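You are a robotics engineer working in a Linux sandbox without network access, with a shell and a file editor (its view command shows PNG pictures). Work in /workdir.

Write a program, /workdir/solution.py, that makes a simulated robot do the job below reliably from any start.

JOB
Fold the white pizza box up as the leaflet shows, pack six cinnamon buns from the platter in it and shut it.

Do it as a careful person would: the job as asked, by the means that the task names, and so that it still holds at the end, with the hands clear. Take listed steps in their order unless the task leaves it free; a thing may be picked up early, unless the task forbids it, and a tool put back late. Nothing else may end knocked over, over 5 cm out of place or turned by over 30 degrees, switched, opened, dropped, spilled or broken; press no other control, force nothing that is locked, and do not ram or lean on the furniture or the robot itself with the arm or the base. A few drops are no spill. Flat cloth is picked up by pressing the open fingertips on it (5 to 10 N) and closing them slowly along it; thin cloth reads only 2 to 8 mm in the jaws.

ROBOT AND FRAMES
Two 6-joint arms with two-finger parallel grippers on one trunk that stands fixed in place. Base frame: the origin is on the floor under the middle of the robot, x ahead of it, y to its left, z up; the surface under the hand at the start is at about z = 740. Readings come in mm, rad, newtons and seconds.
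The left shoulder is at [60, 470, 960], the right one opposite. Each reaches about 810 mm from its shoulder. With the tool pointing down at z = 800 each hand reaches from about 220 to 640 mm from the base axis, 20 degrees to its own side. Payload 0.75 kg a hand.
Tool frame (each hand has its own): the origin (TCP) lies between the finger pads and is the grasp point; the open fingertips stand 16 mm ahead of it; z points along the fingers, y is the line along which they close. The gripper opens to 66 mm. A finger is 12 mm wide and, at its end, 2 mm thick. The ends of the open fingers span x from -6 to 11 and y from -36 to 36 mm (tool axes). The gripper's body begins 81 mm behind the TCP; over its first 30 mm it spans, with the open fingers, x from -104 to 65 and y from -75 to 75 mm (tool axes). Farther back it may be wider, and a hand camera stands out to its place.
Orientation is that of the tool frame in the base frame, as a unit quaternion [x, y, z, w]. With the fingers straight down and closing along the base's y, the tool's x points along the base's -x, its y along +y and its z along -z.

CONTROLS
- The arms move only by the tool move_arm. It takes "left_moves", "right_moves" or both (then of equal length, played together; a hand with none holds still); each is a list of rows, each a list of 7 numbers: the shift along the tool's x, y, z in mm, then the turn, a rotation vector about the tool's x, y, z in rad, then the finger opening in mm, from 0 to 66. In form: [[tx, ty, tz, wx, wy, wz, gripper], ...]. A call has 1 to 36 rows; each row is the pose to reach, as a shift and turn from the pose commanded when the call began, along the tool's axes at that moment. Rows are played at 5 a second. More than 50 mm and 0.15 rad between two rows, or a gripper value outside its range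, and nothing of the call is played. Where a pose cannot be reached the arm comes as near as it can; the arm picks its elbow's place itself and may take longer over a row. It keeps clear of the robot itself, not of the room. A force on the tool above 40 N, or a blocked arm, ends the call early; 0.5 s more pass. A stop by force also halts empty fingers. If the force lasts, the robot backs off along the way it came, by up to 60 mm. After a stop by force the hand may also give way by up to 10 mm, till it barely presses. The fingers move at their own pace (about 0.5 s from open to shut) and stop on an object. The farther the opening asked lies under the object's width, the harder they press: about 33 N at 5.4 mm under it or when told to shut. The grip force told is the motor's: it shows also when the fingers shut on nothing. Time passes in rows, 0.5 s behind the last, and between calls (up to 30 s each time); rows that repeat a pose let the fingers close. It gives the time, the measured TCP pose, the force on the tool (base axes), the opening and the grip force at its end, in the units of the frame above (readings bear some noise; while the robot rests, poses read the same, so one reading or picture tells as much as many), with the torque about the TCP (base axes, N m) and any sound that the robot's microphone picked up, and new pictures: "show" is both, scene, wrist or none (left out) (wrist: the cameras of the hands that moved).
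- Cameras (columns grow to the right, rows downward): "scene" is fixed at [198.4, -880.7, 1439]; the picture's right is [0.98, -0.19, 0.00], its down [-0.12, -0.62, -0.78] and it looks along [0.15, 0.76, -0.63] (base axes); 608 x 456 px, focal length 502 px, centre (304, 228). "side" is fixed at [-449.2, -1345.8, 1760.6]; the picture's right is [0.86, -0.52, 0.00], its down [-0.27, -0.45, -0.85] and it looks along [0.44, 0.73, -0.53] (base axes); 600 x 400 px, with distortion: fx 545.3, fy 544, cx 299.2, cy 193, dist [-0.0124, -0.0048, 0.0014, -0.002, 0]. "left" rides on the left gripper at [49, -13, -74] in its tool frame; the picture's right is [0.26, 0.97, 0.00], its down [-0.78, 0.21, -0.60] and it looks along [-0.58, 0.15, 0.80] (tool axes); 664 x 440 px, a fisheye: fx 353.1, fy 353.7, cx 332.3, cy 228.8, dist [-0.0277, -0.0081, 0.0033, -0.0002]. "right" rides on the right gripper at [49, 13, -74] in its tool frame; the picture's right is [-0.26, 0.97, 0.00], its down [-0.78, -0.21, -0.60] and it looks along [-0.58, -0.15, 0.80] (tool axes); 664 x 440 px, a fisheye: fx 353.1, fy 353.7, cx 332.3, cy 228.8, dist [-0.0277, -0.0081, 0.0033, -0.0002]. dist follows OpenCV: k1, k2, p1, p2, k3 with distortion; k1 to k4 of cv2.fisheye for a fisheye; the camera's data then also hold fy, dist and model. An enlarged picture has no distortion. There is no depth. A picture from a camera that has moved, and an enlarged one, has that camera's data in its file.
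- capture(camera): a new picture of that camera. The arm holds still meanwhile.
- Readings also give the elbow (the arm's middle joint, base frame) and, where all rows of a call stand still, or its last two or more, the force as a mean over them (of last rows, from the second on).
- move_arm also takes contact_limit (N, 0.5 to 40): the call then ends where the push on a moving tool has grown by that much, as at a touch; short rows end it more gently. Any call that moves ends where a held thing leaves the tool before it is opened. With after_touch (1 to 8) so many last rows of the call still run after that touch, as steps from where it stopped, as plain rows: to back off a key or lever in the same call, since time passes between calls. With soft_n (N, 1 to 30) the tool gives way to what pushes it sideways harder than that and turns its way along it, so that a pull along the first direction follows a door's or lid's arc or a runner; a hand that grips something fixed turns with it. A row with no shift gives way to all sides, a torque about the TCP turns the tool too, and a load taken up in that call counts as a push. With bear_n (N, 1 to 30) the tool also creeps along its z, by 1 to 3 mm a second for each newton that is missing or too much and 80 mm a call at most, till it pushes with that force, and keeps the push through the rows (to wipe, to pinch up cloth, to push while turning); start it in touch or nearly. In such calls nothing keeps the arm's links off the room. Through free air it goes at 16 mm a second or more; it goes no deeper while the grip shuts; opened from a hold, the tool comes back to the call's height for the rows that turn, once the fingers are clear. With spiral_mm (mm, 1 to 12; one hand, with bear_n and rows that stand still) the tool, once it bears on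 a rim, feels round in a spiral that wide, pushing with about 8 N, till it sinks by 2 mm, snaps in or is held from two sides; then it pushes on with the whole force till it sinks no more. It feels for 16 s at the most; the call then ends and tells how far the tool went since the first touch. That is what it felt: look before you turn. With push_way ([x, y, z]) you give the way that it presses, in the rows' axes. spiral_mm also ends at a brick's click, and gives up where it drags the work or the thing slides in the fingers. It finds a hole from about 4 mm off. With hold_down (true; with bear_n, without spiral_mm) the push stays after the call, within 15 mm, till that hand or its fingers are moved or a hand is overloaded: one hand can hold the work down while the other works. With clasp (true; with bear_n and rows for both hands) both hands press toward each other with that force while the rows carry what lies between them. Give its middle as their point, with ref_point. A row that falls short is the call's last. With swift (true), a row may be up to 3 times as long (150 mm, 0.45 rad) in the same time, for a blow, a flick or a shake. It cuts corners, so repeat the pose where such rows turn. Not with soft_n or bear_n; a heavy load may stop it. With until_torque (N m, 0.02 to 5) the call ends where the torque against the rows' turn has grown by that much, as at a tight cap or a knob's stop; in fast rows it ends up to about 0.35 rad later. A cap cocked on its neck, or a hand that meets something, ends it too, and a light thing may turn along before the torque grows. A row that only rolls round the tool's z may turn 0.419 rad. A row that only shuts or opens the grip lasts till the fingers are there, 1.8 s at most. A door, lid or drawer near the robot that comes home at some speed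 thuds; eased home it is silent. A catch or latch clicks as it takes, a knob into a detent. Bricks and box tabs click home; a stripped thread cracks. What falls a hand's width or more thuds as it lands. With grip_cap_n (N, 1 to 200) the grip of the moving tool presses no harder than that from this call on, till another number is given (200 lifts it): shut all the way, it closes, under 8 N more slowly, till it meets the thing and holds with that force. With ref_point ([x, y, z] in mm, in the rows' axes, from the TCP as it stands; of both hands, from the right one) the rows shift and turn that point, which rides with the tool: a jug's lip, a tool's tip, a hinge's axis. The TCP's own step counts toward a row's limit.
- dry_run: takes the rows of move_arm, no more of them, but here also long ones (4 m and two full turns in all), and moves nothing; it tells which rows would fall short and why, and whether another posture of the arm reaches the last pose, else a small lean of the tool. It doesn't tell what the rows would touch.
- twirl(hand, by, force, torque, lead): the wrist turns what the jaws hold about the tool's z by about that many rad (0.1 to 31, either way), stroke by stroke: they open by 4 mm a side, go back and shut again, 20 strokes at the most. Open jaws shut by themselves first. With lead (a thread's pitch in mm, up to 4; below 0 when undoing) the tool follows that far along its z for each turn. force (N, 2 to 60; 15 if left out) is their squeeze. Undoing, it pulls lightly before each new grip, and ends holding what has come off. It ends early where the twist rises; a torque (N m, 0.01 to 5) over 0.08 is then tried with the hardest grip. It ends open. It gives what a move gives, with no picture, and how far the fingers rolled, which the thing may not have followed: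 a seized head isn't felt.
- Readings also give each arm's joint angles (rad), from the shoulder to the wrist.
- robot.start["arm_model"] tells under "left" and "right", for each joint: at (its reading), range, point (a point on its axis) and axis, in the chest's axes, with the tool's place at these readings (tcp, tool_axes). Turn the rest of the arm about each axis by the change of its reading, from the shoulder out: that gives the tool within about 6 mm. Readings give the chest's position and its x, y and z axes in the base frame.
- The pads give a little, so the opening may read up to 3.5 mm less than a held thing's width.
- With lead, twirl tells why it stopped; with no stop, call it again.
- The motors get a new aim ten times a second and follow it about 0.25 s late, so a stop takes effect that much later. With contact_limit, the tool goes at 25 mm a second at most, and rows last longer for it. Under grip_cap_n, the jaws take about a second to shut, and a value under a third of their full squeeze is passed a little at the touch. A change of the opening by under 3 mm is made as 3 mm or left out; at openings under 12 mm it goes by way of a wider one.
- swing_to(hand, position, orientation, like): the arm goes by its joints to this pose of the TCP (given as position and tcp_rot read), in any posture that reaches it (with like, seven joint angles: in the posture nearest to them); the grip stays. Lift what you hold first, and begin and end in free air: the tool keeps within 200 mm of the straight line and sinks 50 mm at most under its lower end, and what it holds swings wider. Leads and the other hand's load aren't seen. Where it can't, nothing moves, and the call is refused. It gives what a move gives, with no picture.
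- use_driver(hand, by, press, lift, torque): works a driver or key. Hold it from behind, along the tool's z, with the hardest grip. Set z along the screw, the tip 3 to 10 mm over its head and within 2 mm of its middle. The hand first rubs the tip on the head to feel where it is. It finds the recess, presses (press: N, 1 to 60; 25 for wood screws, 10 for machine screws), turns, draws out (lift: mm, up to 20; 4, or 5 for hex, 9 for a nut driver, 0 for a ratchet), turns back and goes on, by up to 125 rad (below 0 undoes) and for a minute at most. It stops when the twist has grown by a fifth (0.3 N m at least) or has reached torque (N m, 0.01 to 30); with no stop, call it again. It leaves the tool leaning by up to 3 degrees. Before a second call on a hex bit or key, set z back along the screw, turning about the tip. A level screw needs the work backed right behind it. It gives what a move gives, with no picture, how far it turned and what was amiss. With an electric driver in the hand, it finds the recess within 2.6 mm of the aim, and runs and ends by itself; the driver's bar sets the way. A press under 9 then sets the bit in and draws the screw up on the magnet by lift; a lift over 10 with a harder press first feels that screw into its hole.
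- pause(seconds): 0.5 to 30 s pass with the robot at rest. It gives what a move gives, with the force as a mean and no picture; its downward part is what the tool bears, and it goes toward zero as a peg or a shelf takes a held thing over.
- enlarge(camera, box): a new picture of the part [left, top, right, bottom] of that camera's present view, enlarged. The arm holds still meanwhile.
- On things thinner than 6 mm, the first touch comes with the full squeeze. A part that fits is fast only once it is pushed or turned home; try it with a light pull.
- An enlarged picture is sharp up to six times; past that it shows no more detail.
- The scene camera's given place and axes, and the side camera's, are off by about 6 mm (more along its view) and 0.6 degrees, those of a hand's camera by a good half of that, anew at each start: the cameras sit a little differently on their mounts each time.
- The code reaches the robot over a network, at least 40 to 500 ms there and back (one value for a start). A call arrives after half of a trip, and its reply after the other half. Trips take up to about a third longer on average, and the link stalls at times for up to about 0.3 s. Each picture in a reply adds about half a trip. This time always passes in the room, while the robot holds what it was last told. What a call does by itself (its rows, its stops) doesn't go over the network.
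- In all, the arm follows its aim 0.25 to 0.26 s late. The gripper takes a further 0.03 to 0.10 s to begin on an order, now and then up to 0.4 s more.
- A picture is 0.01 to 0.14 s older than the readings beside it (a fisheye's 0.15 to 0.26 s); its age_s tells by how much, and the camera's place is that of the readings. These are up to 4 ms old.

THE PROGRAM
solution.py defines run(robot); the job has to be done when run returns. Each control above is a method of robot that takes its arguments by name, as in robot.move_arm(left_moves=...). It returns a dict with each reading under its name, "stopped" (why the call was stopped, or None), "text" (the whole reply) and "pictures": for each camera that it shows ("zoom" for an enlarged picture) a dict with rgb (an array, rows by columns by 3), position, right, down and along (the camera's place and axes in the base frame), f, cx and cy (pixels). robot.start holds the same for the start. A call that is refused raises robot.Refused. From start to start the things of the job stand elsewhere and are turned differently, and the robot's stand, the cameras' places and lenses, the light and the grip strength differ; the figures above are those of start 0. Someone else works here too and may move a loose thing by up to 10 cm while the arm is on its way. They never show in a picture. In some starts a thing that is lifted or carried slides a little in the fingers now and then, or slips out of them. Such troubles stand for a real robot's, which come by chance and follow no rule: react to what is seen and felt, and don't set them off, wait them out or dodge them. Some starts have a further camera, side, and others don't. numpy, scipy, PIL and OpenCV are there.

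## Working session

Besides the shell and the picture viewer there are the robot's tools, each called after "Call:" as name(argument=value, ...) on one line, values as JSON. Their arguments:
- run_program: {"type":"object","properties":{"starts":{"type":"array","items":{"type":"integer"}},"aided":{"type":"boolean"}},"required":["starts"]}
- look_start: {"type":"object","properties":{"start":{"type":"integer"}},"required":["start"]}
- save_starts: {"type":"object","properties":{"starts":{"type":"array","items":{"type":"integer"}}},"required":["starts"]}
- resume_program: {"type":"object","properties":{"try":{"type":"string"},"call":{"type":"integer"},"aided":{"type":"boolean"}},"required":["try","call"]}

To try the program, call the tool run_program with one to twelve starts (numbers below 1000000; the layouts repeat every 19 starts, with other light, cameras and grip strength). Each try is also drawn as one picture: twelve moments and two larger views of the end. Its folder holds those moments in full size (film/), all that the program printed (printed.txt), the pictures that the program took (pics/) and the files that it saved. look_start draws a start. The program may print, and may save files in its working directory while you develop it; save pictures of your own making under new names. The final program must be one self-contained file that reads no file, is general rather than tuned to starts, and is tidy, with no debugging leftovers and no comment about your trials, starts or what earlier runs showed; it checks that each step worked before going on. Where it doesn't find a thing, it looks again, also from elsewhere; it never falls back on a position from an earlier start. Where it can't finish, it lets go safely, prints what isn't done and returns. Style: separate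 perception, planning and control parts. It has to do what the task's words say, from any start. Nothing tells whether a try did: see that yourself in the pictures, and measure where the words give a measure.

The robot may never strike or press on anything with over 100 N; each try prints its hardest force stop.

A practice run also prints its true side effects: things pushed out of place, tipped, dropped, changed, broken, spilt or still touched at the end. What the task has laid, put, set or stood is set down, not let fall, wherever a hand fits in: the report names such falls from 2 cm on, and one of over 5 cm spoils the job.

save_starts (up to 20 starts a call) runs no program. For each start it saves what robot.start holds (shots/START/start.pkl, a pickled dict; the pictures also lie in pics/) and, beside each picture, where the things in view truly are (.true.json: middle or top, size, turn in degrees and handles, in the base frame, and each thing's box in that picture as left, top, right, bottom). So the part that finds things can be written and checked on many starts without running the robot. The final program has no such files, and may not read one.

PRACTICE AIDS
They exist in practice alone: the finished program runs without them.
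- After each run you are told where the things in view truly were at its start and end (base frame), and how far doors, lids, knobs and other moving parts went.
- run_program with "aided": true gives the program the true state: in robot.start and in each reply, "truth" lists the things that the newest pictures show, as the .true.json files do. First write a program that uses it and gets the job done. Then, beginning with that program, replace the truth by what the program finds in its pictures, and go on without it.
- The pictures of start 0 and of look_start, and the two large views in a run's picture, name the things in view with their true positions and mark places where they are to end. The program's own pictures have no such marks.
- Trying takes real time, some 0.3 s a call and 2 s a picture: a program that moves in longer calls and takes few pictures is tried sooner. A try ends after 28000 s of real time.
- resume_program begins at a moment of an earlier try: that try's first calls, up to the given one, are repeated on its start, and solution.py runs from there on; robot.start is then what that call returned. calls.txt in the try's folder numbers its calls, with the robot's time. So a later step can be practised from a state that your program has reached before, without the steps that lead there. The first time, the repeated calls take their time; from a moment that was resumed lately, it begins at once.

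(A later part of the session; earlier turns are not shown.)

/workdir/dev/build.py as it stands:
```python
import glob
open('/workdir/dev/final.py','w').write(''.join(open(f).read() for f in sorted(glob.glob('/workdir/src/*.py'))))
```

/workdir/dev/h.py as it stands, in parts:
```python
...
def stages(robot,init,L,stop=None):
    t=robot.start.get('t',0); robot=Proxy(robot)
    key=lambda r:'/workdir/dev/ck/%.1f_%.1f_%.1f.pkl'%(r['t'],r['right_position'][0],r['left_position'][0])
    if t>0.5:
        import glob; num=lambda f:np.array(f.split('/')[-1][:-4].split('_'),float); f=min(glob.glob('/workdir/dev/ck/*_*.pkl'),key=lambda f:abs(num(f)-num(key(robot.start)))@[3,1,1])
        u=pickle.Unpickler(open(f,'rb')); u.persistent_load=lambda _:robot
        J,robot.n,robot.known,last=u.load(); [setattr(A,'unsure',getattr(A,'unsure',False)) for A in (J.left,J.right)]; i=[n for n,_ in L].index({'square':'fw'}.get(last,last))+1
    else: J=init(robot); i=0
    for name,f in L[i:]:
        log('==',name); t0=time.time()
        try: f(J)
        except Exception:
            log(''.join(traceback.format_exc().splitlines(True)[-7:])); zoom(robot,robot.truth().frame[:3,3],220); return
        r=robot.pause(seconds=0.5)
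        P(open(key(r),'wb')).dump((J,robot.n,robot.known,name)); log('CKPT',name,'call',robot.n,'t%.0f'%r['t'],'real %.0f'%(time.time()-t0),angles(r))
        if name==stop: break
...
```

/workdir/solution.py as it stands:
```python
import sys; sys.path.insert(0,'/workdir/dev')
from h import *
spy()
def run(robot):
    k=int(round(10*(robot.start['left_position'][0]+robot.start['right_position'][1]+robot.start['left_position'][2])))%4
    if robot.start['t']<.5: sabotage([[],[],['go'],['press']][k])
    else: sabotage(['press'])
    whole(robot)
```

```bash
cd /workdir && sed -i "s#glob.glob('/workdir/dev/ck/\*_\*.pkl')#glob.glob('/workdir/dev/ck/[0-9]*_*.pkl')#" dev/h.py && grep -n "glob.glob" dev/h.py | cut -c1-220 && sed -n 120,200p dev/h.py && python3 dev/build.py; cat src/e_job.py
```

```text
59:        import glob; num=lambda f:np.array(f.split('/')[-1][:-4].split('_'),float); f=min(glob.glob('/workdir/dev/ck/[0-9]*_*.pkl'),key=lambda f:abs(num(f)-num(key(robot.start)))@[3,1,1])
        pickle.dump((picture.data,picture.place,picture.fingers,T),open('buns%03d.pkl'%J.robot.n,'wb'))
    wrap(Job,'buns_in',buns)
    wrap(final,'move_bun',lambda r,arm,*a:st(arm,'  moved %s'%r))
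    wrap(final,'holds_bun',lambda r,arm:st(arm,'  grip'))
    wrap(Job,'packed_buns',lambda r,*a:log('packed',*['%.0f,%.0f'%tuple(b) for b in r]))
    def gripping(s,o,**k):
        if k.get('grip_cap_n')==BUN_GRIP:
            T=np.reshape([t['centre'] for t in s.robot.last.get('truth') or [] if t['name']=='cinnamon bun'],(-1,3)); c=carry(s.pose,Packing.HELD)
            st(s,'  at bun '+('d%.0f,%.0f,%.0f'%tuple(c-T[np.linalg.norm(T-c,axis=1).argmin()]) if len(T) else ''))
    wrap(Arm,'grip',before=gripping)
    wrap(Shutting,'bend_flap',before=lambda s,*a:st(s.right,'  backstop uvh %.0f,%.0f,%.0f'%tuple(s.right.tips_in(s.right_frame,-1))))
    def led(r,s,points,*a,**k):
        T=s.left.robot.truth(); f=lambda A,k:'%.0f,%.0f'%tuple(A.tips_in(T.frame,k)[1:])
        log('    lead',s.left.robot.n,'to %.0f,%.0f'%tuple(points[-1]),'L',f(s.left,1),f(s.left,-1),'R',f(s.right,1),f(s.right,-1),'F%.0f,%.0f'%tuple(s.left.reading['left_force'][1:]),'y%.0f yaw%.0f'%(T.y,T.yaw),'bw %.0f l %.0f lf %.0f'%tuple(T.angles[n] for n in ('back wall','lid','lid flap')),'t%s'%s.left.robot.known['box']['tilt'])
    wrap(Shutting,'lead',led)
    wrap(Job,'retire',before=lambda J:log('RETIRE'))
    for cls,names in ((WallLock,('stand_up','roll','steady','seat')),(Shutting,('swing_over','bend_flap','tuck','press_home'))):
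        for n in names: wrap(cls,n,lambda r,s,*a,n=n:st(s.left,'  %s %s'%(n,r)))
    def pressed(r,s,tool,forces=0):
        T=s.right.robot.truth(); log('    press',forces,'e%.0f,%.0f,%.0f'%tuple(s.right.pose[:3,3]-tool[:3,3]),'uvh %.0f,%.0f,%.1f'%tuple(s.right.tips_in(T.frame)),'F%.0f'%s.right.reading['right_force'][2],'L%.0f,%.0f'%tuple(s.left.tips_in(T.frame)[1:]),'g',s.left.gap,'wt %.0f iw %.0f'%(T.angles['wall top'],T.angles['inner wall']))
    wrap(WallLock,'press',lambda r,s,tool,f:f<=16 and pressed(r,s,tool,f)); wrap(WallLock,'press_hard',pressed)
    wrap(Job,'close_in_on',lambda r,J,b,*a:r is None and log('  bun gone',b))
    tr=Arm.travel
    def travel(s,*a,**k):
        tr(s,*a,**k)
        if np.linalg.norm(s.pose[:3,3]-s.goal[:3,3])>8: log('   miss',s.side[0],'%.0f,%.0f,%.0f'%tuple(s.pose[:3,3]-s.goal[:3,3]))
    Arm.travel=travel
    wrap(Job,'is_shut',lambda r,J:log('is_shut',r,'%.0f+%.0f'%(J.box.angles['back wall'],J.box.angles['lid']),angles(J.robot.last)))
    wrap(final,'carry_lid',lambda r,arm,*a:st(arm,'  raised'))
    wrap(final,'calibrate',lambda r,arms,*a:log('cal',show(r[0]),r[1],*[np.degrees(A.offsets) for A in arms]))

NAMES='survey clear sides ears roll fw lock bears wings flap lid pack shut'.split()
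def whole(robot,stop=None,pre={}):
    def one(J,k):
        if NAMES[k] in pre: pre[NAMES[k]](J)
        J.persist(J.steps()[k][1])
    stages(robot,Job,[(n,lambda J,k=k:one(J,k)) for k,n in enumerate(NAMES)]+[('end',Job.retire)],stop)

def revived(robot,run,angles={}):
    """a Job at a resumed moment of an unaided try"""
    robot=Proxy(robot); J=Job(robot); cal,J.room=pickle.load(open('/workdir/dev/ck/cal%s.pkl'%run,'rb'))
    st0=pickle.load(open('/workdir/shots/%s/start.pkl'%run.split('start')[1],'rb'))
    for A in (J.left,J.right):
        A.given_mount=np.linalg.inv(pose(st0[A.side+'_position'],Rotation.from_quat(st0[A.side+'_tcp_rot']).as_matrix()))@given_place(st0['pictures'][A.side])
        A.set_calibration(*cal[A.side]); A.rest_here()
    return J

def sabotage(plan):
    """plan: one word per go at the lid: swing (abort after the swing), bend (abort after bending the flap), press (press without a tuck), go (let the flap go too early)"""
    plan=list(plan); now=[None]
    init,bend,let=Shutting.__init__,Shutting.bend_flap,Shutting.let_flap_go
    def i(s,*a):
        init(s,*a); now[0]=plan.pop(0) if plan else None; log('-- go',now[0],angles(s.left.robot.last))
    def b(s,*a):
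        if now[0]=='swing': raise Stopped('sabotage')
        if now[0]=='press':
            s.lead([(60,190),(48,150),(48,110),(48,90)],58,20,finger=-1); s.press_home(); raise Stopped('sabotage')
        r=bend(s,*a)
        if now[0]=='bend': raise Stopped('sabotage')
        return r
    def l(s,line):
        if now[0]=='go': s.lead([(49,h) for h in (88,92,96,96,96)],(33,38,44,51,58),(39,34,28,24,20),finger=-1)
        else: let(s,line)
    Shutting.__init__,Shutting.bend_flap,Shutting.let_flap_go=i,b,l


# ======================================================================================
# The job
# ======================================================================================

BUN_VIEWS = ((-30, 300), (-75, 280), (-110, 330), (0, 420))     # yaws and heights; the fingers hide some of each view


class Job:
    def __init__(self, robot):
        self.robot, self.left, self.right = robot, Arm(robot, "left"), Arm(robot, "right")
        self.left.other, self.right.other = self.right, self.left
        self.box, self.frame, self.room = Box(0, 0, 0), None, None

    def steps(self):
        return [("find the blank", self.survey),
                ("clear the blank", self.clear_blank),
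                ("fold the sides up", lambda: self.each(self.fold, SIDES, self.poses_of(*FRONT_EARS))),
                ("turn the front ears in", lambda: self.each(self.fold_front_ear, FRONT_EARS)),
                ("crease the inner wall", lambda: self.fold(ROLL)),
                ("crease the front wall", lambda: self.fold(FRONT_WALL)),
                ("lock the front wall", self.lock_front_wall),
                ("turn the back ears in", lambda: self.each(self.fold_back_ear, BACK_EARS)),
                ("fold the lid's wings", lambda: self.each(self.fold, WINGS)),
                ("fold the lid's flap", lambda: self.fold(FLAP)),
                ("raise the back wall", self.raise_back_wall),
                ("pack the buns", self.pack),
                ("shut the lid", self.shut)]

    def persist(self, step):
        """Do a step, and begin it anew if a hand is stopped on the way."""
        for _ in range(3):
            try:
                return step()
            except Stopped as stop:
                why = stop
                self.retire()
        raise Failed(f"a hand was stopped again and again ({why})")

    def retire(self):
        """Let go, and take both hands away from the work, the higher one first."""
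        for arm in sorted((self.left, self.right), key=lambda arm: -arm.pose[2, 3]):
            with contextlib.suppress(Stopped):
                arm.grip(min(OPEN, arm.gap + 16))
                self.park(arm)

    # ---- Looking

    def park(self, arm):
        lift_clear(arm, 200)
        arm.travel(PARKED[arm.side], OPEN)

    def fixed_pictures(self):
        for camera in ("scene", "side"):
            if camera in self.robot.start["pictures"]:
                yield Picture(self.robot.capture(camera=camera)["pictures"][camera])

    def survey(self):
        """Find the blank, calibrate both arms on it, and map what else stands on the table."""
        self.park(self.left)
        for attempt in range(4):
            pictures = itertools.chain(self.fixed_pictures(), [self.right.picture()])
            self.box = max((find_blank(picture, self.box) for picture in pictures), key=lambda found: found[1])[0]
            shots = {arm: [] for arm in (self.left, self.right)}
            for arm, other in ((self.right, self.left), (self.left, self.right)):
                for view in calibration_views(arm, self.box):
                    arm.travel(view, OPEN)
                    shots[arm].append(arm.capture())
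                self.park(arm)
            shots[self.left].append(self.left.capture())
            if self.calibrate_on(shots):
                pictures = [arm.picture(*shot) for arm in shots for shot in shots[arm]]
                self.room = Room(standing_things(pictures, self.box), self.look_for_platter())
                return self.park(self.left)
        raise Failed("the flat blank was not found")

    def calibrate_on(self, shots):
        sightings = []
        for arm in shots:
            for data, joints in shots[arm]:
                picture = arm.picture(data, joints)
                covariance = sight_blank(picture, self.box)
                if covariance is not None:
                    sightings.append((arm, joints, np.linalg.inv(self.box.frame) @ picture.place, covariance))
        if any(sum(sighting[0] is arm for sighting in sightings) < 4 for arm in shots):
            return False
        fingers = {arm: sight_fingers([data for data, _ in shots[arm]], arm.given_mount, arm.gap) for arm in shots}
        self.box, misfits = calibrate(list(shots), sightings, fingers, self.box)
        self.frame = self.box.frame
        return misfits.max() < 4

    def look_for_platter(self):
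        lift_clear(self.left)
        for x, y in ((300, 130), (380, 130), (320, 240), (330, 30)):
            self.left.travel(pose([x, y, 1030], DOWN), OPEN)
            platter = find_platter(self.left.picture())
            if platter is not None:
                return platter
        raise Failed("the platter was not found")

    def hover(self, arm, spot=(0, -20, 0), yaw=None, height=290, ahead=14):
        """Bring a hand's camera over a spot of the box."""
        yaw = (90 if arm is self.right else -60) if yaw is None else yaw
        lift_clear(arm)
        arm.travel(view_pose(arm, carry(self.box.frame, spot), rot_z(yaw) @ DOWN, height, ahead), OPEN)

    def pictures(self, arm):
        """The hand's picture. The right one's comes with the left one's, if that hand is parked."""
        parked = np.linalg.norm(self.left.pose[:3, 3] - PARKED["left"][:3, 3]) < 20
        return [arm.picture()] + ([self.left.picture()] if arm is self.right and parked else [])

    def look(self, arm, worked=()):
        """Bring the box up to date from where the hand is, or else from farther off. Returns the hand's picture."""
        pictures = self.pictures(arm)
        found = track_box(pictures, self.box, worked)
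        spot = self.box.moved(0, 0, 0).corners(worked or ["base"]).mean(0) * [0.7, 0.7, 0]
        for share, yaw, height in ((1, None, 320), (0, None, 420), (1, 0, 380), (0, 40 if arm is self.right else -100, 380)):
            if found is None:
                self.hover(arm, share * spot, yaw, height, 20)
                pictures = self.pictures(arm)
                found = (track_box(pictures, self.box, worked, 40, 12)
                         or track_box(pictures, search_place(pictures, self.box, PANELS, 120, 24, 12), worked)
                         or track_box(pictures[:1], find_blank(pictures[0], self.box)[0], worked, 40, 12))
        if found is None:
            raise Failed("the box was lost from sight")
        self.box, self.frame = found
        return pictures[0]

    # ---- Placing the box

    @contextlib.contextmanager
    def working(self, arm):
        """However a move at the box ends, the hand comes clear of it."""
        with contextlib.suppress(Stopped):
            yield
        lift_clear(arm)

    def poses_of(self, *parts):
        return [(self.right, tool) for part in parts for tool in part.key_poses()]

    def make_room(self, hands, later=()):
        """Slide the box until the hands' poses are within reach and clear of everything. True if it was moved."""
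        for attempt in range(5):
            if self.room.margin(self.box, hands) > 5:
                break
            movers = [(None, DRAG)] + [(side, handle(side)) for side in ("left side", "right side")
                                       if self.box.angles[side] > 60
                                       and self.room.margin(self.box, [(self.right, handle(side))]) > -3]
            options = [(*self.room.best_place(self.box, hands, (self.right, tool), bool(side), later), side)
                       for side, tool in movers]
            goal, _, side = max(options, key=lambda option: option[1] + 3 * bool(option[2]))
            shift = np.array([goal.x - self.box.x, goal.y - self.box.y])
            if np.linalg.norm(shift) < 4 and abs(goal.yaw - self.box.yaw) < 2:
                break
            with self.working(self.right):
                if side:
                    slide_by_side(self.right, side, self.frame, goal.frame)
                else:
                    drag(self.right, self.frame, shift)
            self.box = goal
            self.hover(self.right)
            self.look(self.right)
        if self.room.margin(self.box, hands) < -12:
            raise Failed("there is no room to work on the box")
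        return attempt > 0

    # ---- Folding

    def look_at_crease(self, crease, worked=()):
        """The hand is turned as it will work, so that its own errors are the same in both."""
        arm, tool = self.right, self.frame @ crease.hand(0, 0, 0)
        lift_clear(arm)
        arm.travel(view_pose(arm, tool[:3, 3], tool[:3, :3], 280, 22), OPEN)
        self.look(arm, worked)

    def fold(self, crease, later=()):
        """Work a crease until its flap stays up."""
        arm, folded_over, hovering = self.right, 0, False
        for _ in range(10):
            if crease.angle(self.box) > crease.goal - 3 * max(0, folded_over - 1):
                return
            if self.make_room(self.poses_of(crease), later) or not hovering:
                self.look_at_crease(crease)
            pinch = Pinch(arm, self.frame, crease, self.box)
            with self.working(arm):
                arm.travel(raised(pinch.hand(pinch.tilt, pinch.gap), 75), pinch.gap)
                pinch.run()
            self.look_at_crease(crease, [crease.name])
            folded_over, hovering = folded_over + pinch.folds_over, True
        raise Failed(f"the {crease.name} would not stay up")

    def fold_front_ear(self, ear, later):
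        arm = self.right
        for attempt in range(6):
            if self.box.angles[ear.name] > 74 - 2 * attempt:
                return
            if self.box.angles[ear.name] < 30 and self.box.angles[ear.side.name] < 76:
                self.fold(ear.side)
            self.make_room(self.poses_of(ear), later)
            self.hover(arm, ear.middle, 0, 230)
            self.look(arm)
            with self.working(arm):
                sweep_ear(arm, self.frame, ear)
            self.box = self.box.bent({ear.side.name: ear.SIDE_AFTER})
            self.hover(arm, ear.middle, 0, 230)
            self.look(arm, [ear.name])
        raise Failed(f"the {ear.name} would not stay in")

    def fold_back_ear(self, ear, later):
        """An ear that stays much short of square would jam the back wall."""
        for attempt in range(4):
            if self.box.angles[ear.name] > 87 - 2 * attempt:
                return
            self.make_room([(self.left, ear.HOLD)] + self.poses_of(ear), later)
            self.hover(self.right, (0, -60, 0), 0)
            self.look(self.right)
            with self.working(self.left), self.working(self.right):
                hold_down(self.left, self.frame @ ear.HOLD)
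                sweep_back_ear(self.right, self.frame, ear, 162 if attempt else 157)
            self.park(self.left)
            self.box = self.box.bent({ear.name: 92.0})
            self.hover(self.right, (0, -60, 0), 0)
            self.look(self.right, [ear.name])
        raise Failed(f"the {ear.name} would not stay in")

    def each(self, step, parts, later=()):
        """Do a step for a pair of parts, first for the one at which there is more room, here or else after a slide."""
        def room_at(part):
            hands = self.poses_of(part)
            elsewhere = self.room.best_place(self.box, hands, (self.right, DRAG), False)[0]
            return max(self.room.margin(self.box, hands), min(self.room.margin(elsewhere, hands), 15) / 3)

        first, second = sorted(parts, key=room_at, reverse=True)
        step(first, self.poses_of(second) + list(later))
        step(second, later)

    def square_sides(self):
        for side in SIDES:
            if self.box.angles[side.name] < 80:
                self.make_room([(self.right, handle(side.name))])
                self.hover(self.right)
                self.look(self.right)
                with self.working(self.right):
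                    square_side(self.right, side.name, self.frame)
                self.box = self.box.bent({side.name: max(self.box.angles[side.name], 82)})

    def roll_front_wall(self):
        """One go at the front wall, with both hands."""
        left, right = self.left, self.right
        hold_down(right, self.frame @ RollOver.HOLD, 10)
        left.travel(view_pose(left, carry(self.box.frame, [0, 110, 0]), rot_z(-70) @ DOWN, 240, 30), OPEN)
        self.look(left)
        lock, clicked = WallLock(left, right, self.frame), False
        try:
            lock.stand_up(self.box.angles["front wall"])
            lock.square_sides()
            if lock.roll():
                self.box = self.box.bent(RollOver.ROLLED)
                lock.steady()
                for shift in (0, 3, -3):
                    self.hover(right, (40, -20, 0))
                    self.look(right)
                    ridge = RollOver.on_ridge(RollOver.RIDGE + shift, left.tips_in(self.frame)[0])
                    clicked = lock.seat(self.frame @ ridge)
                    if clicked:
                        break
        finally:
            self.box = self.box.bent(LOCKED) if clicked else RollOver.sprung(self.box)
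            lock.let_go()

    def is_locked(self):
        self.hover(self.right, (0, 20, 0), None, 320, 18)
        self.look(self.right, ["front wall"])
        return abs(self.box.angles["front wall"] - 90) < 7

    def lock_front_wall(self):
        attempts = 0
        while not self.is_locked():
            attempts += 1
            if attempts > 6:
                raise Failed("the front wall would not lock")
            self.square_sides()
            self.make_room(RollOver.key_poses(self.left, self.right))
            self.hover(self.right)
            self.look(self.right)
            with self.working(self.left), self.working(self.right):
                self.roll_front_wall()
            self.park(self.left)
        self.box = self.box.bent(LOCKED)

    def look_at_lid(self):
        self.hover(self.right, (0, -150, 0), 0, 400)
        self.look(self.right, ["back wall"])

    def move_lid(self, path, opening):
        with self.working(self.left):
            hold_front_wall(self.left, self.frame)
            with contextlib.suppress(Stopped):
                carry_lid(self.right, [self.frame @ tool for tool in path], opening)
            lift_clear(self.right, 260)
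        self.park(self.left)

    def raise_back_wall(self):
        for _ in range(3):
            self.make_room(Lid.key_poses(self.left, self.right) + [(self.left, tool) for tool in Packing.key_poses()])
            self.hover(self.right, (0, -150, 0), 0)
            self.look(self.right)
            self.move_lid(Lid.raising(self.box), 30)
            self.box = self.box.bent(Lid.RAISED)
            self.look_at_lid()
            if self.box.angles["back wall"] > 14:
                return
            self.each(self.fold_back_ear, BACK_EARS)
        raise Failed("the back wall would not stay up")

    # ---- The buns

    def buns_in(self, picture, least=BUN_LIKE):
        """The buns that a picture shows on the platter, on the card and on the table, as points under their middles."""
        found = []
        for floor in (PLATTER_TOP, TABLE + CARD / 2):
            buns = find_buns(picture, floor, least)
            on_platter = platter_holds(self.room.platter, buns)
            found += [[*bun, floor] for bun in buns[on_platter == (floor == PLATTER_TOP)]]
        return np.reshape(found, (-1, 3))

    def loose_buns(self, expected=1):
        """The buns on and about the platter, from as many views as it takes to see the expected number."""
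        loose = np.empty((0, 3))
        for yaw, height in BUN_VIEWS:
            lift_clear(self.left)
            self.left.travel(view_pose(self.left, self.room.platter[:3, 3], rot_z(yaw) @ DOWN, height, 22), OPEN)
            buns = self.buns_in(self.left.picture(), SURELY_A_BUN)
            loose = merge_buns(loose, buns[(buns[:, 2] == PLATTER_TOP) | ~self.box.is_near(buns, 0)])
            if len(loose) >= expected:
                break
        return loose

    def packed_buns(self, expected):
        """The (u, v) of the buns in the box, from as many views as it takes to see the expected number."""
        packed = np.empty((0, 2))
        for yaw, height in BUN_VIEWS:
            self.hover(self.left, (0, 0, 0), yaw, height, 24)
            buns = self.buns_in(self.look(self.left))
            buns = carry(np.linalg.inv(self.frame), buns)[:, :2]
            packed = merge_buns(packed, buns[np.all(abs(buns) < (HALF_WIDTH, HALF_DEPTH), 1)])
            if len(packed) >= expected:
                break
        return packed

    def close_in_on(self, bun, buns):
        """Bring the left hand's fingertips just over one of the buns, aiming anew on the way.

        Returns the grasp and its lean, or None if the bun is no longer there.
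        """
        arm = self.left
        yaw, lean = Packing.grasp(arm, bun, buns[np.any(buns != bun, 1), :2])
        lift_clear(arm)
        for distance, tolerance in ((110, 22), (40, 12)):
            arm.travel(Packing.hand(bun, yaw, lean) @ pose([0, 0, -distance]), OPEN)
            arm.settle(2, Arm.FREE_TRIM, 1)
            bun = next((seen for seen in self.buns_in(arm.picture()) if np.linalg.norm(seen - bun) < tolerance), None)
            if bun is None:
                return None
        return Packing.hand(bun, yaw, lean), lean

    def stray_buns(self):
        for yaw in (90, 20):
            self.hover(self.right, (0, 20, 0), yaw, 340)
            buns = self.buns_in(self.look(self.right), SURELY_A_BUN)
            strays = buns[(buns[:, 2] < PLATTER_TOP) & self.box.is_near(buns, 60)]
            if len(strays):
                break
        return strays

    def clear_blank(self):
        """Put any bun that lies on the blank, or close to it, back on the platter."""
        arm = self.left
        for _ in range(6):
            strays = self.stray_buns()
            if not len(strays):
                return
            self.park(self.right)
            others = self.loose_buns(BUNS - len(strays))[:, :2]
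            spot = Packing.free_spot(self.room.platter, others)
            aimed = self.close_in_on(strays[0], strays)
            if aimed:
                with self.working(arm):
                    move_bun(arm, aimed[0], Packing.hand(spot, *Packing.grasp(arm, spot, others, [aimed[1]])))
            self.park(arm)
        raise Failed("the blank could not be cleared")

    def pack(self):
        arm, count, expected, misses = self.left, -1, 0, 0
        self.park(self.right)
        while misses < 8:
            packed = self.packed_buns(expected)
            count, misses = (len(packed), 0) if len(packed) > count else (count, misses + 1)
            if count >= BUNS:
                return
            if misses or not expected:
                with contextlib.suppress(Failed):
                    self.room.set_platter(self.look_for_platter())
            loose = self.loose_buns()
            aimed = self.close_in_on(Packing.next_bun(arm, loose, misses), loose) if len(loose) else None
            expected = len(packed) + bool(aimed)
            if aimed:
                with self.working(arm):
                    move_bun(arm, aimed[0], Packing.next_place(arm, self.frame, packed, aimed[1]))
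        raise Failed(f"only {count} buns could be packed")

    # ---- Shutting

    def face_front_wall(self, yaw=-95, lean=12):
        """Bring the left hand's camera before the box, where the lid is never in its way."""
        lift_clear(self.left)
        self.left.travel(view_pose(self.left, self.box.frame[:3, 3], rot_x(-lean) @ rot_z(yaw) @ DOWN, 300, 22), OPEN)

    def is_shut(self):
        for view in ((-100, 20), (-80, 5)):
            self.face_front_wall(*view)
            self.left.wait(3)
            picture = self.left.picture()
            found = track_box([picture], self.box.bent(Lid.SHUT), ["lid"])
            if found and not self.box.is_near(self.buns_in(picture), 0).any():
                self.box = found[0]
                return lid_is_down(picture, *found)
        return False

    def first_frames(self):
        """The frames in which the left and the right hand will meet the box."""
        self.face_front_wall()
        self.look(self.left, ["back wall"])
        left_frame = self.frame
        self.look_at_lid()
        return left_frame, self.frame

    def find_lid(self):
        self.park(self.left)
        self.hover(self.right, (0, -40, 0), None, 380)
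        self.box = likeliest(self.pictures(self.right), [self.box.bent(state) for state in Lid.OPEN_STATES])
        self.look(self.right)

    def frames_anew(self, failures):
        """The same after goes that have failed: the lid may stand anyhow, and the box may have slid."""
        self.find_lid()
        if Lid.needs_creasing(self.box, failures > 1):
            self.move_lid(Lid.creasing(self.box), OPEN)
            self.find_lid()
        box, right_frame = self.box, self.frame
        self.park(self.right)
        self.face_front_wall()
        self.look(self.left)
        self.box = box
        return self.frame, right_frame

    def shut(self):
        for attempt in range(5):
            shutting = Shutting(self.left, self.right, *(self.frames_anew(attempt) if attempt else self.first_frames()))
            with self.working(self.left):
                with contextlib.suppress(Stopped):
                    if self.box.lid_is_low or shutting.tuck(self.box):
                        shutting.press_home()
                lift_clear(self.right, 260)
            if self.is_shut():
                return
        raise Failed("the lid would not stay shut")


def run(robot):
    job = Job(robot)
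    steps = job.steps()
    try:
        while steps:
            job.persist(steps[0][1])
            print("Done:", steps.pop(0)[0])
    except (Failed, robot.Refused) as why:
        print(f"Not done: {', '.join(name for name, _ in steps)}; {why}")
    job.retire()
```

Call:
resume_program(try="111_start223", call=1065, aided=true)

```text
start 223: the program ran to its end; ended at 1905 s after 117 calls; force stops 0; side effects: none; picture: runs/113_start223/film.png
truly, at the start (base frame, mm): white pizza box middle [373.0, -169.0, 741.0], turned 176.0 degrees; cinnamon bun middle [266.0, 77.0, 762.0], turned 173.0 degrees; white pizza box inside top [372.0, -170.0, 743.0], turned 176.0 degrees; cinnamon bun middle [429.0, 124.0, 762.0], turned 81.0 degrees; cinnamon bun middle [347.0, 100.0, 762.0], turned -53.0 degrees; cinnamon bun middle [324.0, 181.0, 762.0], turned -120.0 degrees; cinnamon bun middle [405.0, 205.0, 762.0], turned 14.0 degrees; cinnamon bun middle [242.0, 157.0, 762.0], turned 106.0 degrees; platter middle [335.0, 141.0, 745.0], turned -74.0 degrees; white pizza box front wall middle [380.0, -56.0, 741.0], turned to -0.0 degrees (shut 90.0, open 0.0); white pizza box wall top middle [382.0, -26.0, 741.0], turned to -0.0 degrees (shut 90.0, open 0.0); white pizza box inner wall middle [384.0, 3.0, 741.0], turned to -0.0 degrees (shut 90.0, open 0.0); white pizza box right front ear middle [252.0, -48.0, 741.0], turned to -0.0 degrees (shut 90.0, open 0.0); white pizza box right side middle [245.0, -160.0, 741.0], turned to 0.0 degrees (shut 90.0, open 0.0); white pizza box left front ear middle [508.0, -65.0, 741.0], turned to -0.0 degrees (shut 90.0, open 0.0); white pizza box left side middle [500.0, -177.0, 741.0], turned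 to 0.0 degrees (shut 90.0, open 0.0)
truly, at the end (base frame, mm): white pizza box middle [316.0, -83.0, 741.0], turned -180.0 degrees; cinnamon bun middle [377.0, -123.0, 755.0], turned -164.0 degrees; white pizza box inside top [316.0, -84.0, 743.0], turned -180.0 degrees; cinnamon bun middle [257.0, -126.0, 755.0], turned -119.0 degrees; cinnamon bun middle [317.0, -121.0, 755.0], turned 37.0 degrees; cinnamon bun middle [373.0, -55.0, 755.0], turned -110.0 degrees; cinnamon bun middle [255.0, -61.0, 755.0], turned -89.0 degrees; cinnamon bun middle [318.0, -54.0, 755.0], turned 93.0 degrees; platter middle [335.0, 141.0, 745.0], turned -74.0 degrees; white pizza box wall top middle [315.0, 1.0, 795.0], turned to 82.4 degrees (shut 90.0, open 0.0); white pizza box front wall middle [315.0, 4.0, 768.0], turned to 89.5 degrees (shut 90.0, open 0.0); white pizza box inner wall middle [315.0, -3.0, 769.0], turned to 96.7 degrees (shut 90.0, open 0.0); white pizza box lid flap middle [315.0, -7.0, 768.0], turned to 85.9 degrees (shut 90.0, open 0.0); white pizza box lid middle [316.0, -90.0, 792.0], turned to 93.9 degrees (shut 90.0, open 0.0); white pizza box left lid wing middle [412.0, -86.0, 771.0], turned to 91.2 degrees (shut 90.0, open 0.0); white pizza box left side middle [417.0, -82.0, 768.0], turned to 89.6 degrees (shut 90.0, open 0.0)
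truly, parts that move: white pizza box front wall turns from 90 (shut) to 0 (open) degrees: -0 at the start, -0 to 90.5 on the way, 89.5 at the end; white pizza box wall top turns from 90 (shut) to 0 (open) degrees: -0 at the start, -0 to 84.1 on the way, 82.4 at the end; white pizza box inner wall turns from 90 (shut) to 0 (open) degrees: -0 at the start, -0 to 96.7 on the way, 96.7 at the end; white pizza box right front ear turns from 90 (shut) to 0 (open) degrees: -0 at the start, -0 to 90.1 on the way, 89.6 at the end; white pizza box right side turns from 90 (shut) to 0 (open) degrees: 0 at the start, 0 to 89.4 on the way, 89.4 at the end; white pizza box left front ear turns from 90 (shut) to 0 (open) degrees: -0 at the start, -0 to 89.6 on the way, 89.6 at the end; white pizza box left side turns from 90 (shut) to 0 (open) degrees: 0 at the start, 0 to 89.6 on the way, 89.6 at the end; white pizza box lid flap turns from 90 (shut) to 0 (open) degrees: 39.7 at the start, -15.8 to 117.7 on the way, 85.9 at the end
```

```bash
cd /workdir; dev/H 113_223 | cut -c1-170 | head -80
```

```text
== shut
look 1068 l t1661 [314 -90 1] d-0,1,-0 
look 1071 r t1666 [314 -90 1] d0,2,0 
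-- go press [314 -90 1] lf 40 
  1083 to 118,175 L 119,176 119,177 R -39,87 -87,47 F0,-6 y-90 yaw1 bw 90 l 56 lf 40
  1084 to 48,90 L 109,67 52,87 R -40,87 -88,47 F6,6 y-89 yaw1 bw 87 l 81 lf 24
  1085 to 48,67 L 114,42 56,61 R -39,87 -87,47 F5,6 y-90 yaw0 bw 88 l 91 lf 8
  1086 to 50,62 L 114,41 57,61 R -38,87 -86,47 F5,13 y-91 yaw0 bw 87 l 91 lf 9
  1089 to 50,58 L 114,41 59,61 R -57,194 -105,154 F-0,10 y-96 yaw0 bw 88 l 91 lf 8
  1090 to 50,58 L 114,41 59,61 R -57,194 -105,154 F9,13 y-96 yaw0 bw 88 l 91 lf 8
  1091 to 50,58 L 114,40 59,61 R -57,194 -105,154 F9,13 y-96 yaw0 bw 88 l 91 lf 4
  1092 to 50,58 L 114,38 59,59 R -57,194 -105,154 F2,15 y-96 yaw0 bw 88 l 92 lf -16
  press_home None [317 -96 0] l 88 lf -5 
is_shut False 23+0 [317 -95 0] l 54 lf -3 
likeliest 1109 d-1,1 50/49 53/54 -2/-3
  raised r t1792 e-1,1,-1 F-6,-11,-3 g 36.4 0.0 [317 -96 742 1] lbe 88 lf 47 
likeliest 1133 d0,2 20/18 45/47 54/47
-- go None [314 -91 1] lbe 88 lf 47 
  1153 to 118,175 L 108,173 108,173 R -51,83 -95,46 F0,-5 y-81 yaw1 bw 84 l 63 lf 47
  backstop uvh 1,-86,47 r t1857 e1,0,0 F0,-7,5 g 57.5 2.7 [314 -90 743 2 t1] bw 90 l 62 lf 47 
  1154 to 74,152 L 64,154 31,184 R -51,83 -95,46 F8,2 y-81 yaw1 bw 84 l 63 lf 47
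  1157 to 72,126 L 65,122 33,151 R -51,83 -95,46 F10,5 y-81 yaw1 bw 84 l 66 lf 82
  1158 to 72,100 L 65,96 32,126 R -51,83 -95,46 F2,5 y-81 yaw1 bw 84 l 67 lf 103
  1159 to 72,82 L 66,82 43,102 R -50,83 -94,46 F2,7 y-82 yaw1 bw 86 l 76 lf 113
  1160 to 72,66 L 66,66 44,86 R -49,83 -93,46 F2,6 y-83 yaw1 bw 87 l 81 lf 118
  1161 to 74,66 L 72,64 44,74 R -48,83 -92,46 F17,4 y-84 yaw0 bw 87 l 86 lf 110
  1162 to 46,77 L 93,56 39,75 R -49,83 -93,46 F-12,-4 y-83 yaw0 bw 87 l 85 lf 92
  tuck True [316 -83 0] bw 87 l 85 lf 92 
  1163 to 48,67 L 97,45 43,65 R -49,83 -93,46 F-2,5 y-83 yaw0 bw 87 l 89 lf 90
  1164 to 50,62 L 98,40 44,60 R -49,83 -93,46 F-3,4 y-83 yaw0 bw 88 l 92 lf 88
  1167 to 50,58 L 99,34 44,53 R -71,197 -114,160 F1,5 y-83 yaw0 bw 88 l 94 lf 86
  press_home None [316 -83 0] l 94 lf 86 
is_shut True 87+88 [316 -83 0] bw 88 l 94 lf 86 
CKPT shut call 1175 t1896 real 373 [316 -83 0] bw 88 l 94 lf 86 
== end
RETIRE
CKPT end call 1182 t1904 real 7 [316 -83 0] l 94 lf 86 
```

View /workdir/runs/113_start223/film.png

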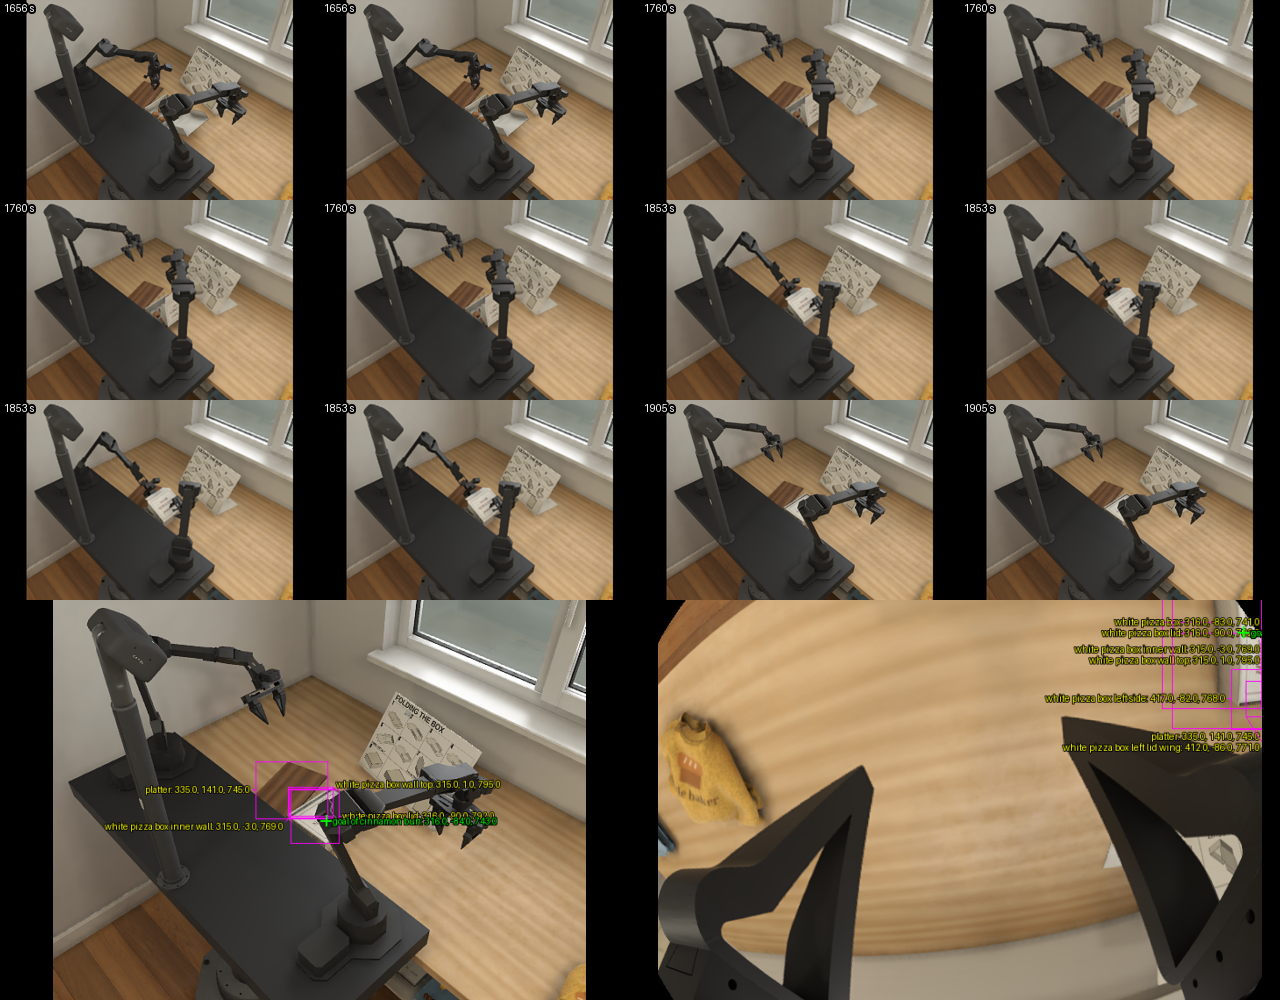

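```bash
cd /workdir && sed -i "s/else: sabotage(\['press'\])/else: sabotage(['go','go'])/" solution.py && cat solution.py | tail -3
```

```text
    if robot.start['t']<.5: sabotage([[],[],['go'],['press']][k])
    else: sabotage(['go','go'])
    whole(robot)
```

Call:
resume_program(try="111_start223", call=1065, aided=true)

```text
start 223: the program ran to its end; ended at 1735 s after 46 calls; force stops 0; side effects: none; picture: runs/114_start223/film.png
truly, at the start (base frame, mm): white pizza box middle [373.0, -169.0, 741.0], turned 176.0 degrees; cinnamon bun middle [266.0, 77.0, 762.0], turned 173.0 degrees; white pizza box inside top [372.0, -170.0, 743.0], turned 176.0 degrees; cinnamon bun middle [429.0, 124.0, 762.0], turned 81.0 degrees; cinnamon bun middle [347.0, 100.0, 762.0], turned -53.0 degrees; cinnamon bun middle [324.0, 181.0, 762.0], turned -120.0 degrees; cinnamon bun middle [405.0, 205.0, 762.0], turned 14.0 degrees; cinnamon bun middle [242.0, 157.0, 762.0], turned 106.0 degrees; platter middle [335.0, 141.0, 745.0], turned -74.0 degrees; white pizza box front wall middle [380.0, -56.0, 741.0], turned to -0.0 degrees (shut 90.0, open 0.0); white pizza box wall top middle [382.0, -26.0, 741.0], turned to -0.0 degrees (shut 90.0, open 0.0); white pizza box inner wall middle [384.0, 3.0, 741.0], turned to -0.0 degrees (shut 90.0, open 0.0); white pizza box right front ear middle [252.0, -48.0, 741.0], turned to -0.0 degrees (shut 90.0, open 0.0); white pizza box right side middle [245.0, -160.0, 741.0], turned to 0.0 degrees (shut 90.0, open 0.0); white pizza box left front ear middle [508.0, -65.0, 741.0], turned to -0.0 degrees (shut 90.0, open 0.0); white pizza box left side middle [500.0, -177.0, 741.0], turned to 0.0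 degrees (shut 90.0, open 0.0)
truly, at the end (base frame, mm): white pizza box middle [313.0, -85.0, 741.0], turned -179.0 degrees; cinnamon bun middle [374.0, -124.0, 755.0], turned -163.0 degrees; white pizza box inside top [313.0, -87.0, 743.0], turned -179.0 degrees; cinnamon bun middle [255.0, -128.0, 755.0], turned -119.0 degrees; cinnamon bun middle [315.0, -123.0, 755.0], turned 37.0 degrees; cinnamon bun middle [370.0, -57.0, 755.0], turned -109.0 degrees; cinnamon bun middle [253.0, -63.0, 755.0], turned -89.0 degrees; cinnamon bun middle [316.0, -57.0, 755.0], turned 93.0 degrees; platter middle [335.0, 141.0, 745.0], turned -74.0 degrees; white pizza box wall top middle [313.0, -2.0, 795.0], turned to 82.8 degrees (shut 90.0, open 0.0); white pizza box front wall middle [313.0, 1.0, 768.0], turned to 89.5 degrees (shut 90.0, open 0.0); white pizza box inner wall middle [313.0, -6.0, 769.0], turned to 96.3 degrees (shut 90.0, open 0.0); white pizza box lid flap middle [313.0, -10.0, 770.0], turned to 86.8 degrees (shut 90.0, open 0.0); white pizza box lid middle [313.0, -92.0, 793.0], turned to 93.0 degrees (shut 90.0, open 0.0); white pizza box left lid wing middle [409.0, -88.0, 773.0], turned to 92.5 degrees (shut 90.0, open 0.0); white pizza box left side middle [415.0, -84.0, 768.0], turned to 89.4 degrees (shut 90.0, open 0.0)
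truly, parts that move: white pizza box front wall turns from 90 (shut) to 0 (open) degrees: -0 at the start, -0 to 90.5 on the way, 89.5 at the end; white pizza box wall top turns from 90 (shut) to 0 (open) degrees: -0 at the start, -0 to 84.1 on the way, 82.8 at the end; white pizza box inner wall turns from 90 (shut) to 0 (open) degrees: -0 at the start, -0 to 96.4 on the way, 96.3 at the end; white pizza box right front ear turns from 90 (shut) to 0 (open) degrees: -0 at the start, -0 to 90.1 on the way, 89.6 at the end; white pizza box right side turns from 90 (shut) to 0 (open) degrees: 0 at the start, 0 to 89.4 on the way, 89.4 at the end; white pizza box left front ear turns from 90 (shut) to 0 (open) degrees: -0 at the start, -0 to 89.6 on the way, 89.6 at the end; white pizza box left side turns from 90 (shut) to 0 (open) degrees: 0 at the start, 0 to 89.4 on the way, 89.4 at the end; white pizza box lid flap turns from 90 (shut) to 0 (open) degrees: 39.7 at the start, 39.7 to 110.8 on the way, 86.8 at the end
```

```bash
cd /workdir && sed -i "s/else: sabotage(.*/else: sabotage(['bend','bend'])/" solution.py && tail -2 solution.py
```

```text
    else: sabotage(['bend','bend'])
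    whole(robot)
```

Call:
resume_program(try="111_start223", call=1065, aided=true)

```text
start 223: the program ran to its end; ended at 2263 s after 254 calls; force stops 3, the hardest at 57 N; side effects: none; picture: runs/115_start223/film.png
truly, at the start (base frame, mm): white pizza box middle [373.0, -169.0, 741.0], turned 176.0 degrees; cinnamon bun middle [266.0, 77.0, 762.0], turned 173.0 degrees; white pizza box inside top [372.0, -170.0, 743.0], turned 176.0 degrees; cinnamon bun middle [429.0, 124.0, 762.0], turned 81.0 degrees; cinnamon bun middle [347.0, 100.0, 762.0], turned -53.0 degrees; cinnamon bun middle [324.0, 181.0, 762.0], turned -120.0 degrees; cinnamon bun middle [405.0, 205.0, 762.0], turned 14.0 degrees; cinnamon bun middle [242.0, 157.0, 762.0], turned 106.0 degrees; platter middle [335.0, 141.0, 745.0], turned -74.0 degrees; white pizza box front wall middle [380.0, -56.0, 741.0], turned to -0.0 degrees (shut 90.0, open 0.0); white pizza box wall top middle [382.0, -26.0, 741.0], turned to -0.0 degrees (shut 90.0, open 0.0); white pizza box inner wall middle [384.0, 3.0, 741.0], turned to -0.0 degrees (shut 90.0, open 0.0); white pizza box right front ear middle [252.0, -48.0, 741.0], turned to -0.0 degrees (shut 90.0, open 0.0); white pizza box right side middle [245.0, -160.0, 741.0], turned to 0.0 degrees (shut 90.0, open 0.0); white pizza box left front ear middle [508.0, -65.0, 741.0], turned to -0.0 degrees (shut 90.0, open 0.0); white pizza box left side middle [500.0, -177.0, 741.0], turned to 0.0 degrees (shut 90.0, open 0.0)
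truly, at the end (base frame, mm): white pizza box middle [321.0, -34.0, 741.0], turned -170.0 degrees; cinnamon bun middle [389.0, -64.0, 755.0], turned -154.0 degrees; white pizza box inside top [321.0, -35.0, 743.0], turned -170.0 degrees; cinnamon bun middle [270.0, -87.0, 755.0], turned -110.0 degrees; cinnamon bun middle [329.0, -73.0, 755.0], turned 46.0 degrees; cinnamon bun middle [372.0, 1.0, 755.0], turned -99.0 degrees; cinnamon bun middle [256.0, -24.0, 755.0], turned -79.0 degrees; cinnamon bun middle [318.0, -7.0, 755.0], turned 103.0 degrees; white pizza box lid flap middle [366.0, -279.0, 888.0], turned to 61.3 degrees (shut 90.0, open 0.0); white pizza box wall top middle [306.0, 49.0, 795.0], turned to 89.9 degrees (shut 90.0, open 0.0); white pizza box inner wall middle [307.0, 45.0, 768.0], turned to 89.4 degrees (shut 90.0, open 0.0); white pizza box front wall middle [306.0, 52.0, 768.0], turned to 89.5 degrees (shut 90.0, open 0.0); white pizza box lid middle [357.0, -227.0, 810.0], turned to 31.8 degrees (shut 90.0, open 0.0); white pizza box left lid wing middle [449.0, -198.0, 827.0], turned to 93.1 degrees (shut 90.0, open 0.0); white pizza box right lid wing middle [260.0, -233.0, 827.0], turned to 91.9 degrees (shut 90.0, open 0.0); white pizza box right front ear middle [235.0, 35.0, 768.0], turned to 89.6 degrees (shut 90.0, open 0.0)
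truly, parts that move: white pizza box front wall turns from 90 (shut) to 0 (open) degrees: -0 at the start, -0 to 90.6 on the way, 89.5 at the end; white pizza box wall top turns from 90 (shut) to 0 (open) degrees: -0 at the start, -0 to 91.2 on the way, 89.9 at the end; white pizza box inner wall turns from 90 (shut) to 0 (open) degrees: -0 at the start, -0 to 96.5 on the way, 89.4 at the end; white pizza box right front ear turns from 90 (shut) to 0 (open) degrees: -0 at the start, -0 to 90.1 on the way, 89.6 at the end; white pizza box right side turns from 90 (shut) to 0 (open) degrees: 0 at the start, 0 to 89.4 on the way, 89.4 at the end; white pizza box left front ear turns from 90 (shut) to 0 (open) degrees: -0 at the start, -0 to 89.6 on the way, 89.6 at the end; white pizza box left side turns from 90 (shut) to 0 (open) degrees: 0 at the start, 0 to 89.4 on the way, 89.4 at the end; white pizza box lid flap turns from 90 (shut) to 0 (open) degrees: 39.7 at the start, 30.2 to 76.8 on the way, 61.3 at the end
```

```bash
cd /workdir && dev/H 115_223 | cut -c1-150 | head -80
```

```text
== shut
look 1068 l t1661 [314 -90 1] d-0,1,-0 
look 1071 r t1666 [314 -90 1] d0,2,0 
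-- go bend [314 -90 1] lf 40 
  1083 to 118,175 L 120,177 119,177 R -39,86 -87,46 F0,-6 y-90 yaw1 bw 90 l 57 lf 40
  backstop uvh 1,-89,45 r t1688 e1,-0,-1 F-1,-4,3 g 62.4 1.3 [314 -90 1] bw 90 l 57 lbe 92 lf 40 
  1084 to 74,152 L 74,151 41,181 R -39,86 -87,46 F6,2 y-90 yaw1 bw 90 l 57 lf 40
  1087 to 72,126 L 75,126 42,155 R -39,86 -87,46 F10,4 y-90 yaw1 bw 90 l 60 lf 68
is_shut False 23+0 [314 -93 0] l 32 lf 42 
likeliest 1103 d1,1 11/42 39/32 55/42
look 1105 r t1728 [314 -93 0] d1,1,0 bw 12/42 l 38/32 lf 56/42 /92 llw 82/93
  raised r t1771 e2,-3,-3 F1,-1,-5 g 36.0 0.0 [315 -93 0] l 42 lf 44 
likeliest 1125 d1,2 27/28 36/34 47/42
-- go bend [313 -89 1] lf 42 
  1144 to 118,175 L 118,173 118,173 R -43,84 -87,47 F-0,-6 y-88 yaw1 bw 90 l 57 lf 42
  backstop uvh 1,-87,47 r t1829 e0,-0,0 F-1,-4,4 g 57.2 1.6 [313 -89 742 1] bw 90 l 57 lf 42 
  1145 to 74,152 L 73,155 41,184 R -44,84 -88,47 F8,2 y-87 yaw1 bw 90 l 57 lf 42
  1147 to 72,126 L 72,125 40,155 R -44,84 -88,47 F9,4 y-87 yaw1 bw 90 l 64 lf 46
   LOST 1157
is_shut False 29+34 [313 -87 1] l 34 lf 42 
likeliest 1163 d0,0 43/43 34/34 42/42
  raised r t1916 e-0,1,-2 F-7,-12,-2 g 36.2 0.0 [314 -88 1] rbe 87 
likeliest 1186 d0,1 15/15 30/31 49/49
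-- go None [313 -84 2] lf 49 
  . 1199 r t1965 F4,1,-7 g 12.1 0.0 stopped in row 4 (right hand): the force on the tool passed its limit at 56 N (the readings are from  [315 -60 2] 
   LOST 1206
is_shut False 16+28 [315 -57 4] l 32 lf 56 
likeliest 1216 d1,1 15/16 34/32 58/56
  raised r t2049 e2,3,-1 F-8,-13,-3 g 36.2 0.0 [315 -57 4] rbe 87 
likeliest 1240 d-1,2 12/12 32/31 56/50
-- go None [316 -54 6] lf 50 
  . 1253 r t2103 F6,0,-7 g 11.0 0.0 stopped in row 4 (right hand): the force on the tool passed its limit at 57 N (the readings are from  [320 -44 7] 
   LOST 1260
is_shut False 13+31 [320 -43 7] l 32 lf 60 
likeliest 1270 d-0,1 15/14 26/32 44/60
look 1272 r t2135 [320 -43 7] d-0,1,1 l 26/32 lf 49/60
  raised r t2186 e-1,2,-1 F-8,-15,-4 g 36.2 0.0 [320 -44 742 8] rbe 87 wt 90
likeliest 1293 d-0,1 9/10 33/30 55/52
-- go None [319 -41 8] lf 52 
  . 1306 r t2238 F6,-0,-6 g 12.2 0.1 stopped in row 4 (right hand): the force on the tool passed its limit at 55 N (the readings are from  [321 -34 10
   LOST 1313
is_shut False 11+31 [321 -34 10] iw 89 l 32 lf 61 wt 90
final.Failed: the lid would not stay shut
   zoom [321 -34 10] iw 89 l 32 lf 61 wt 90
```

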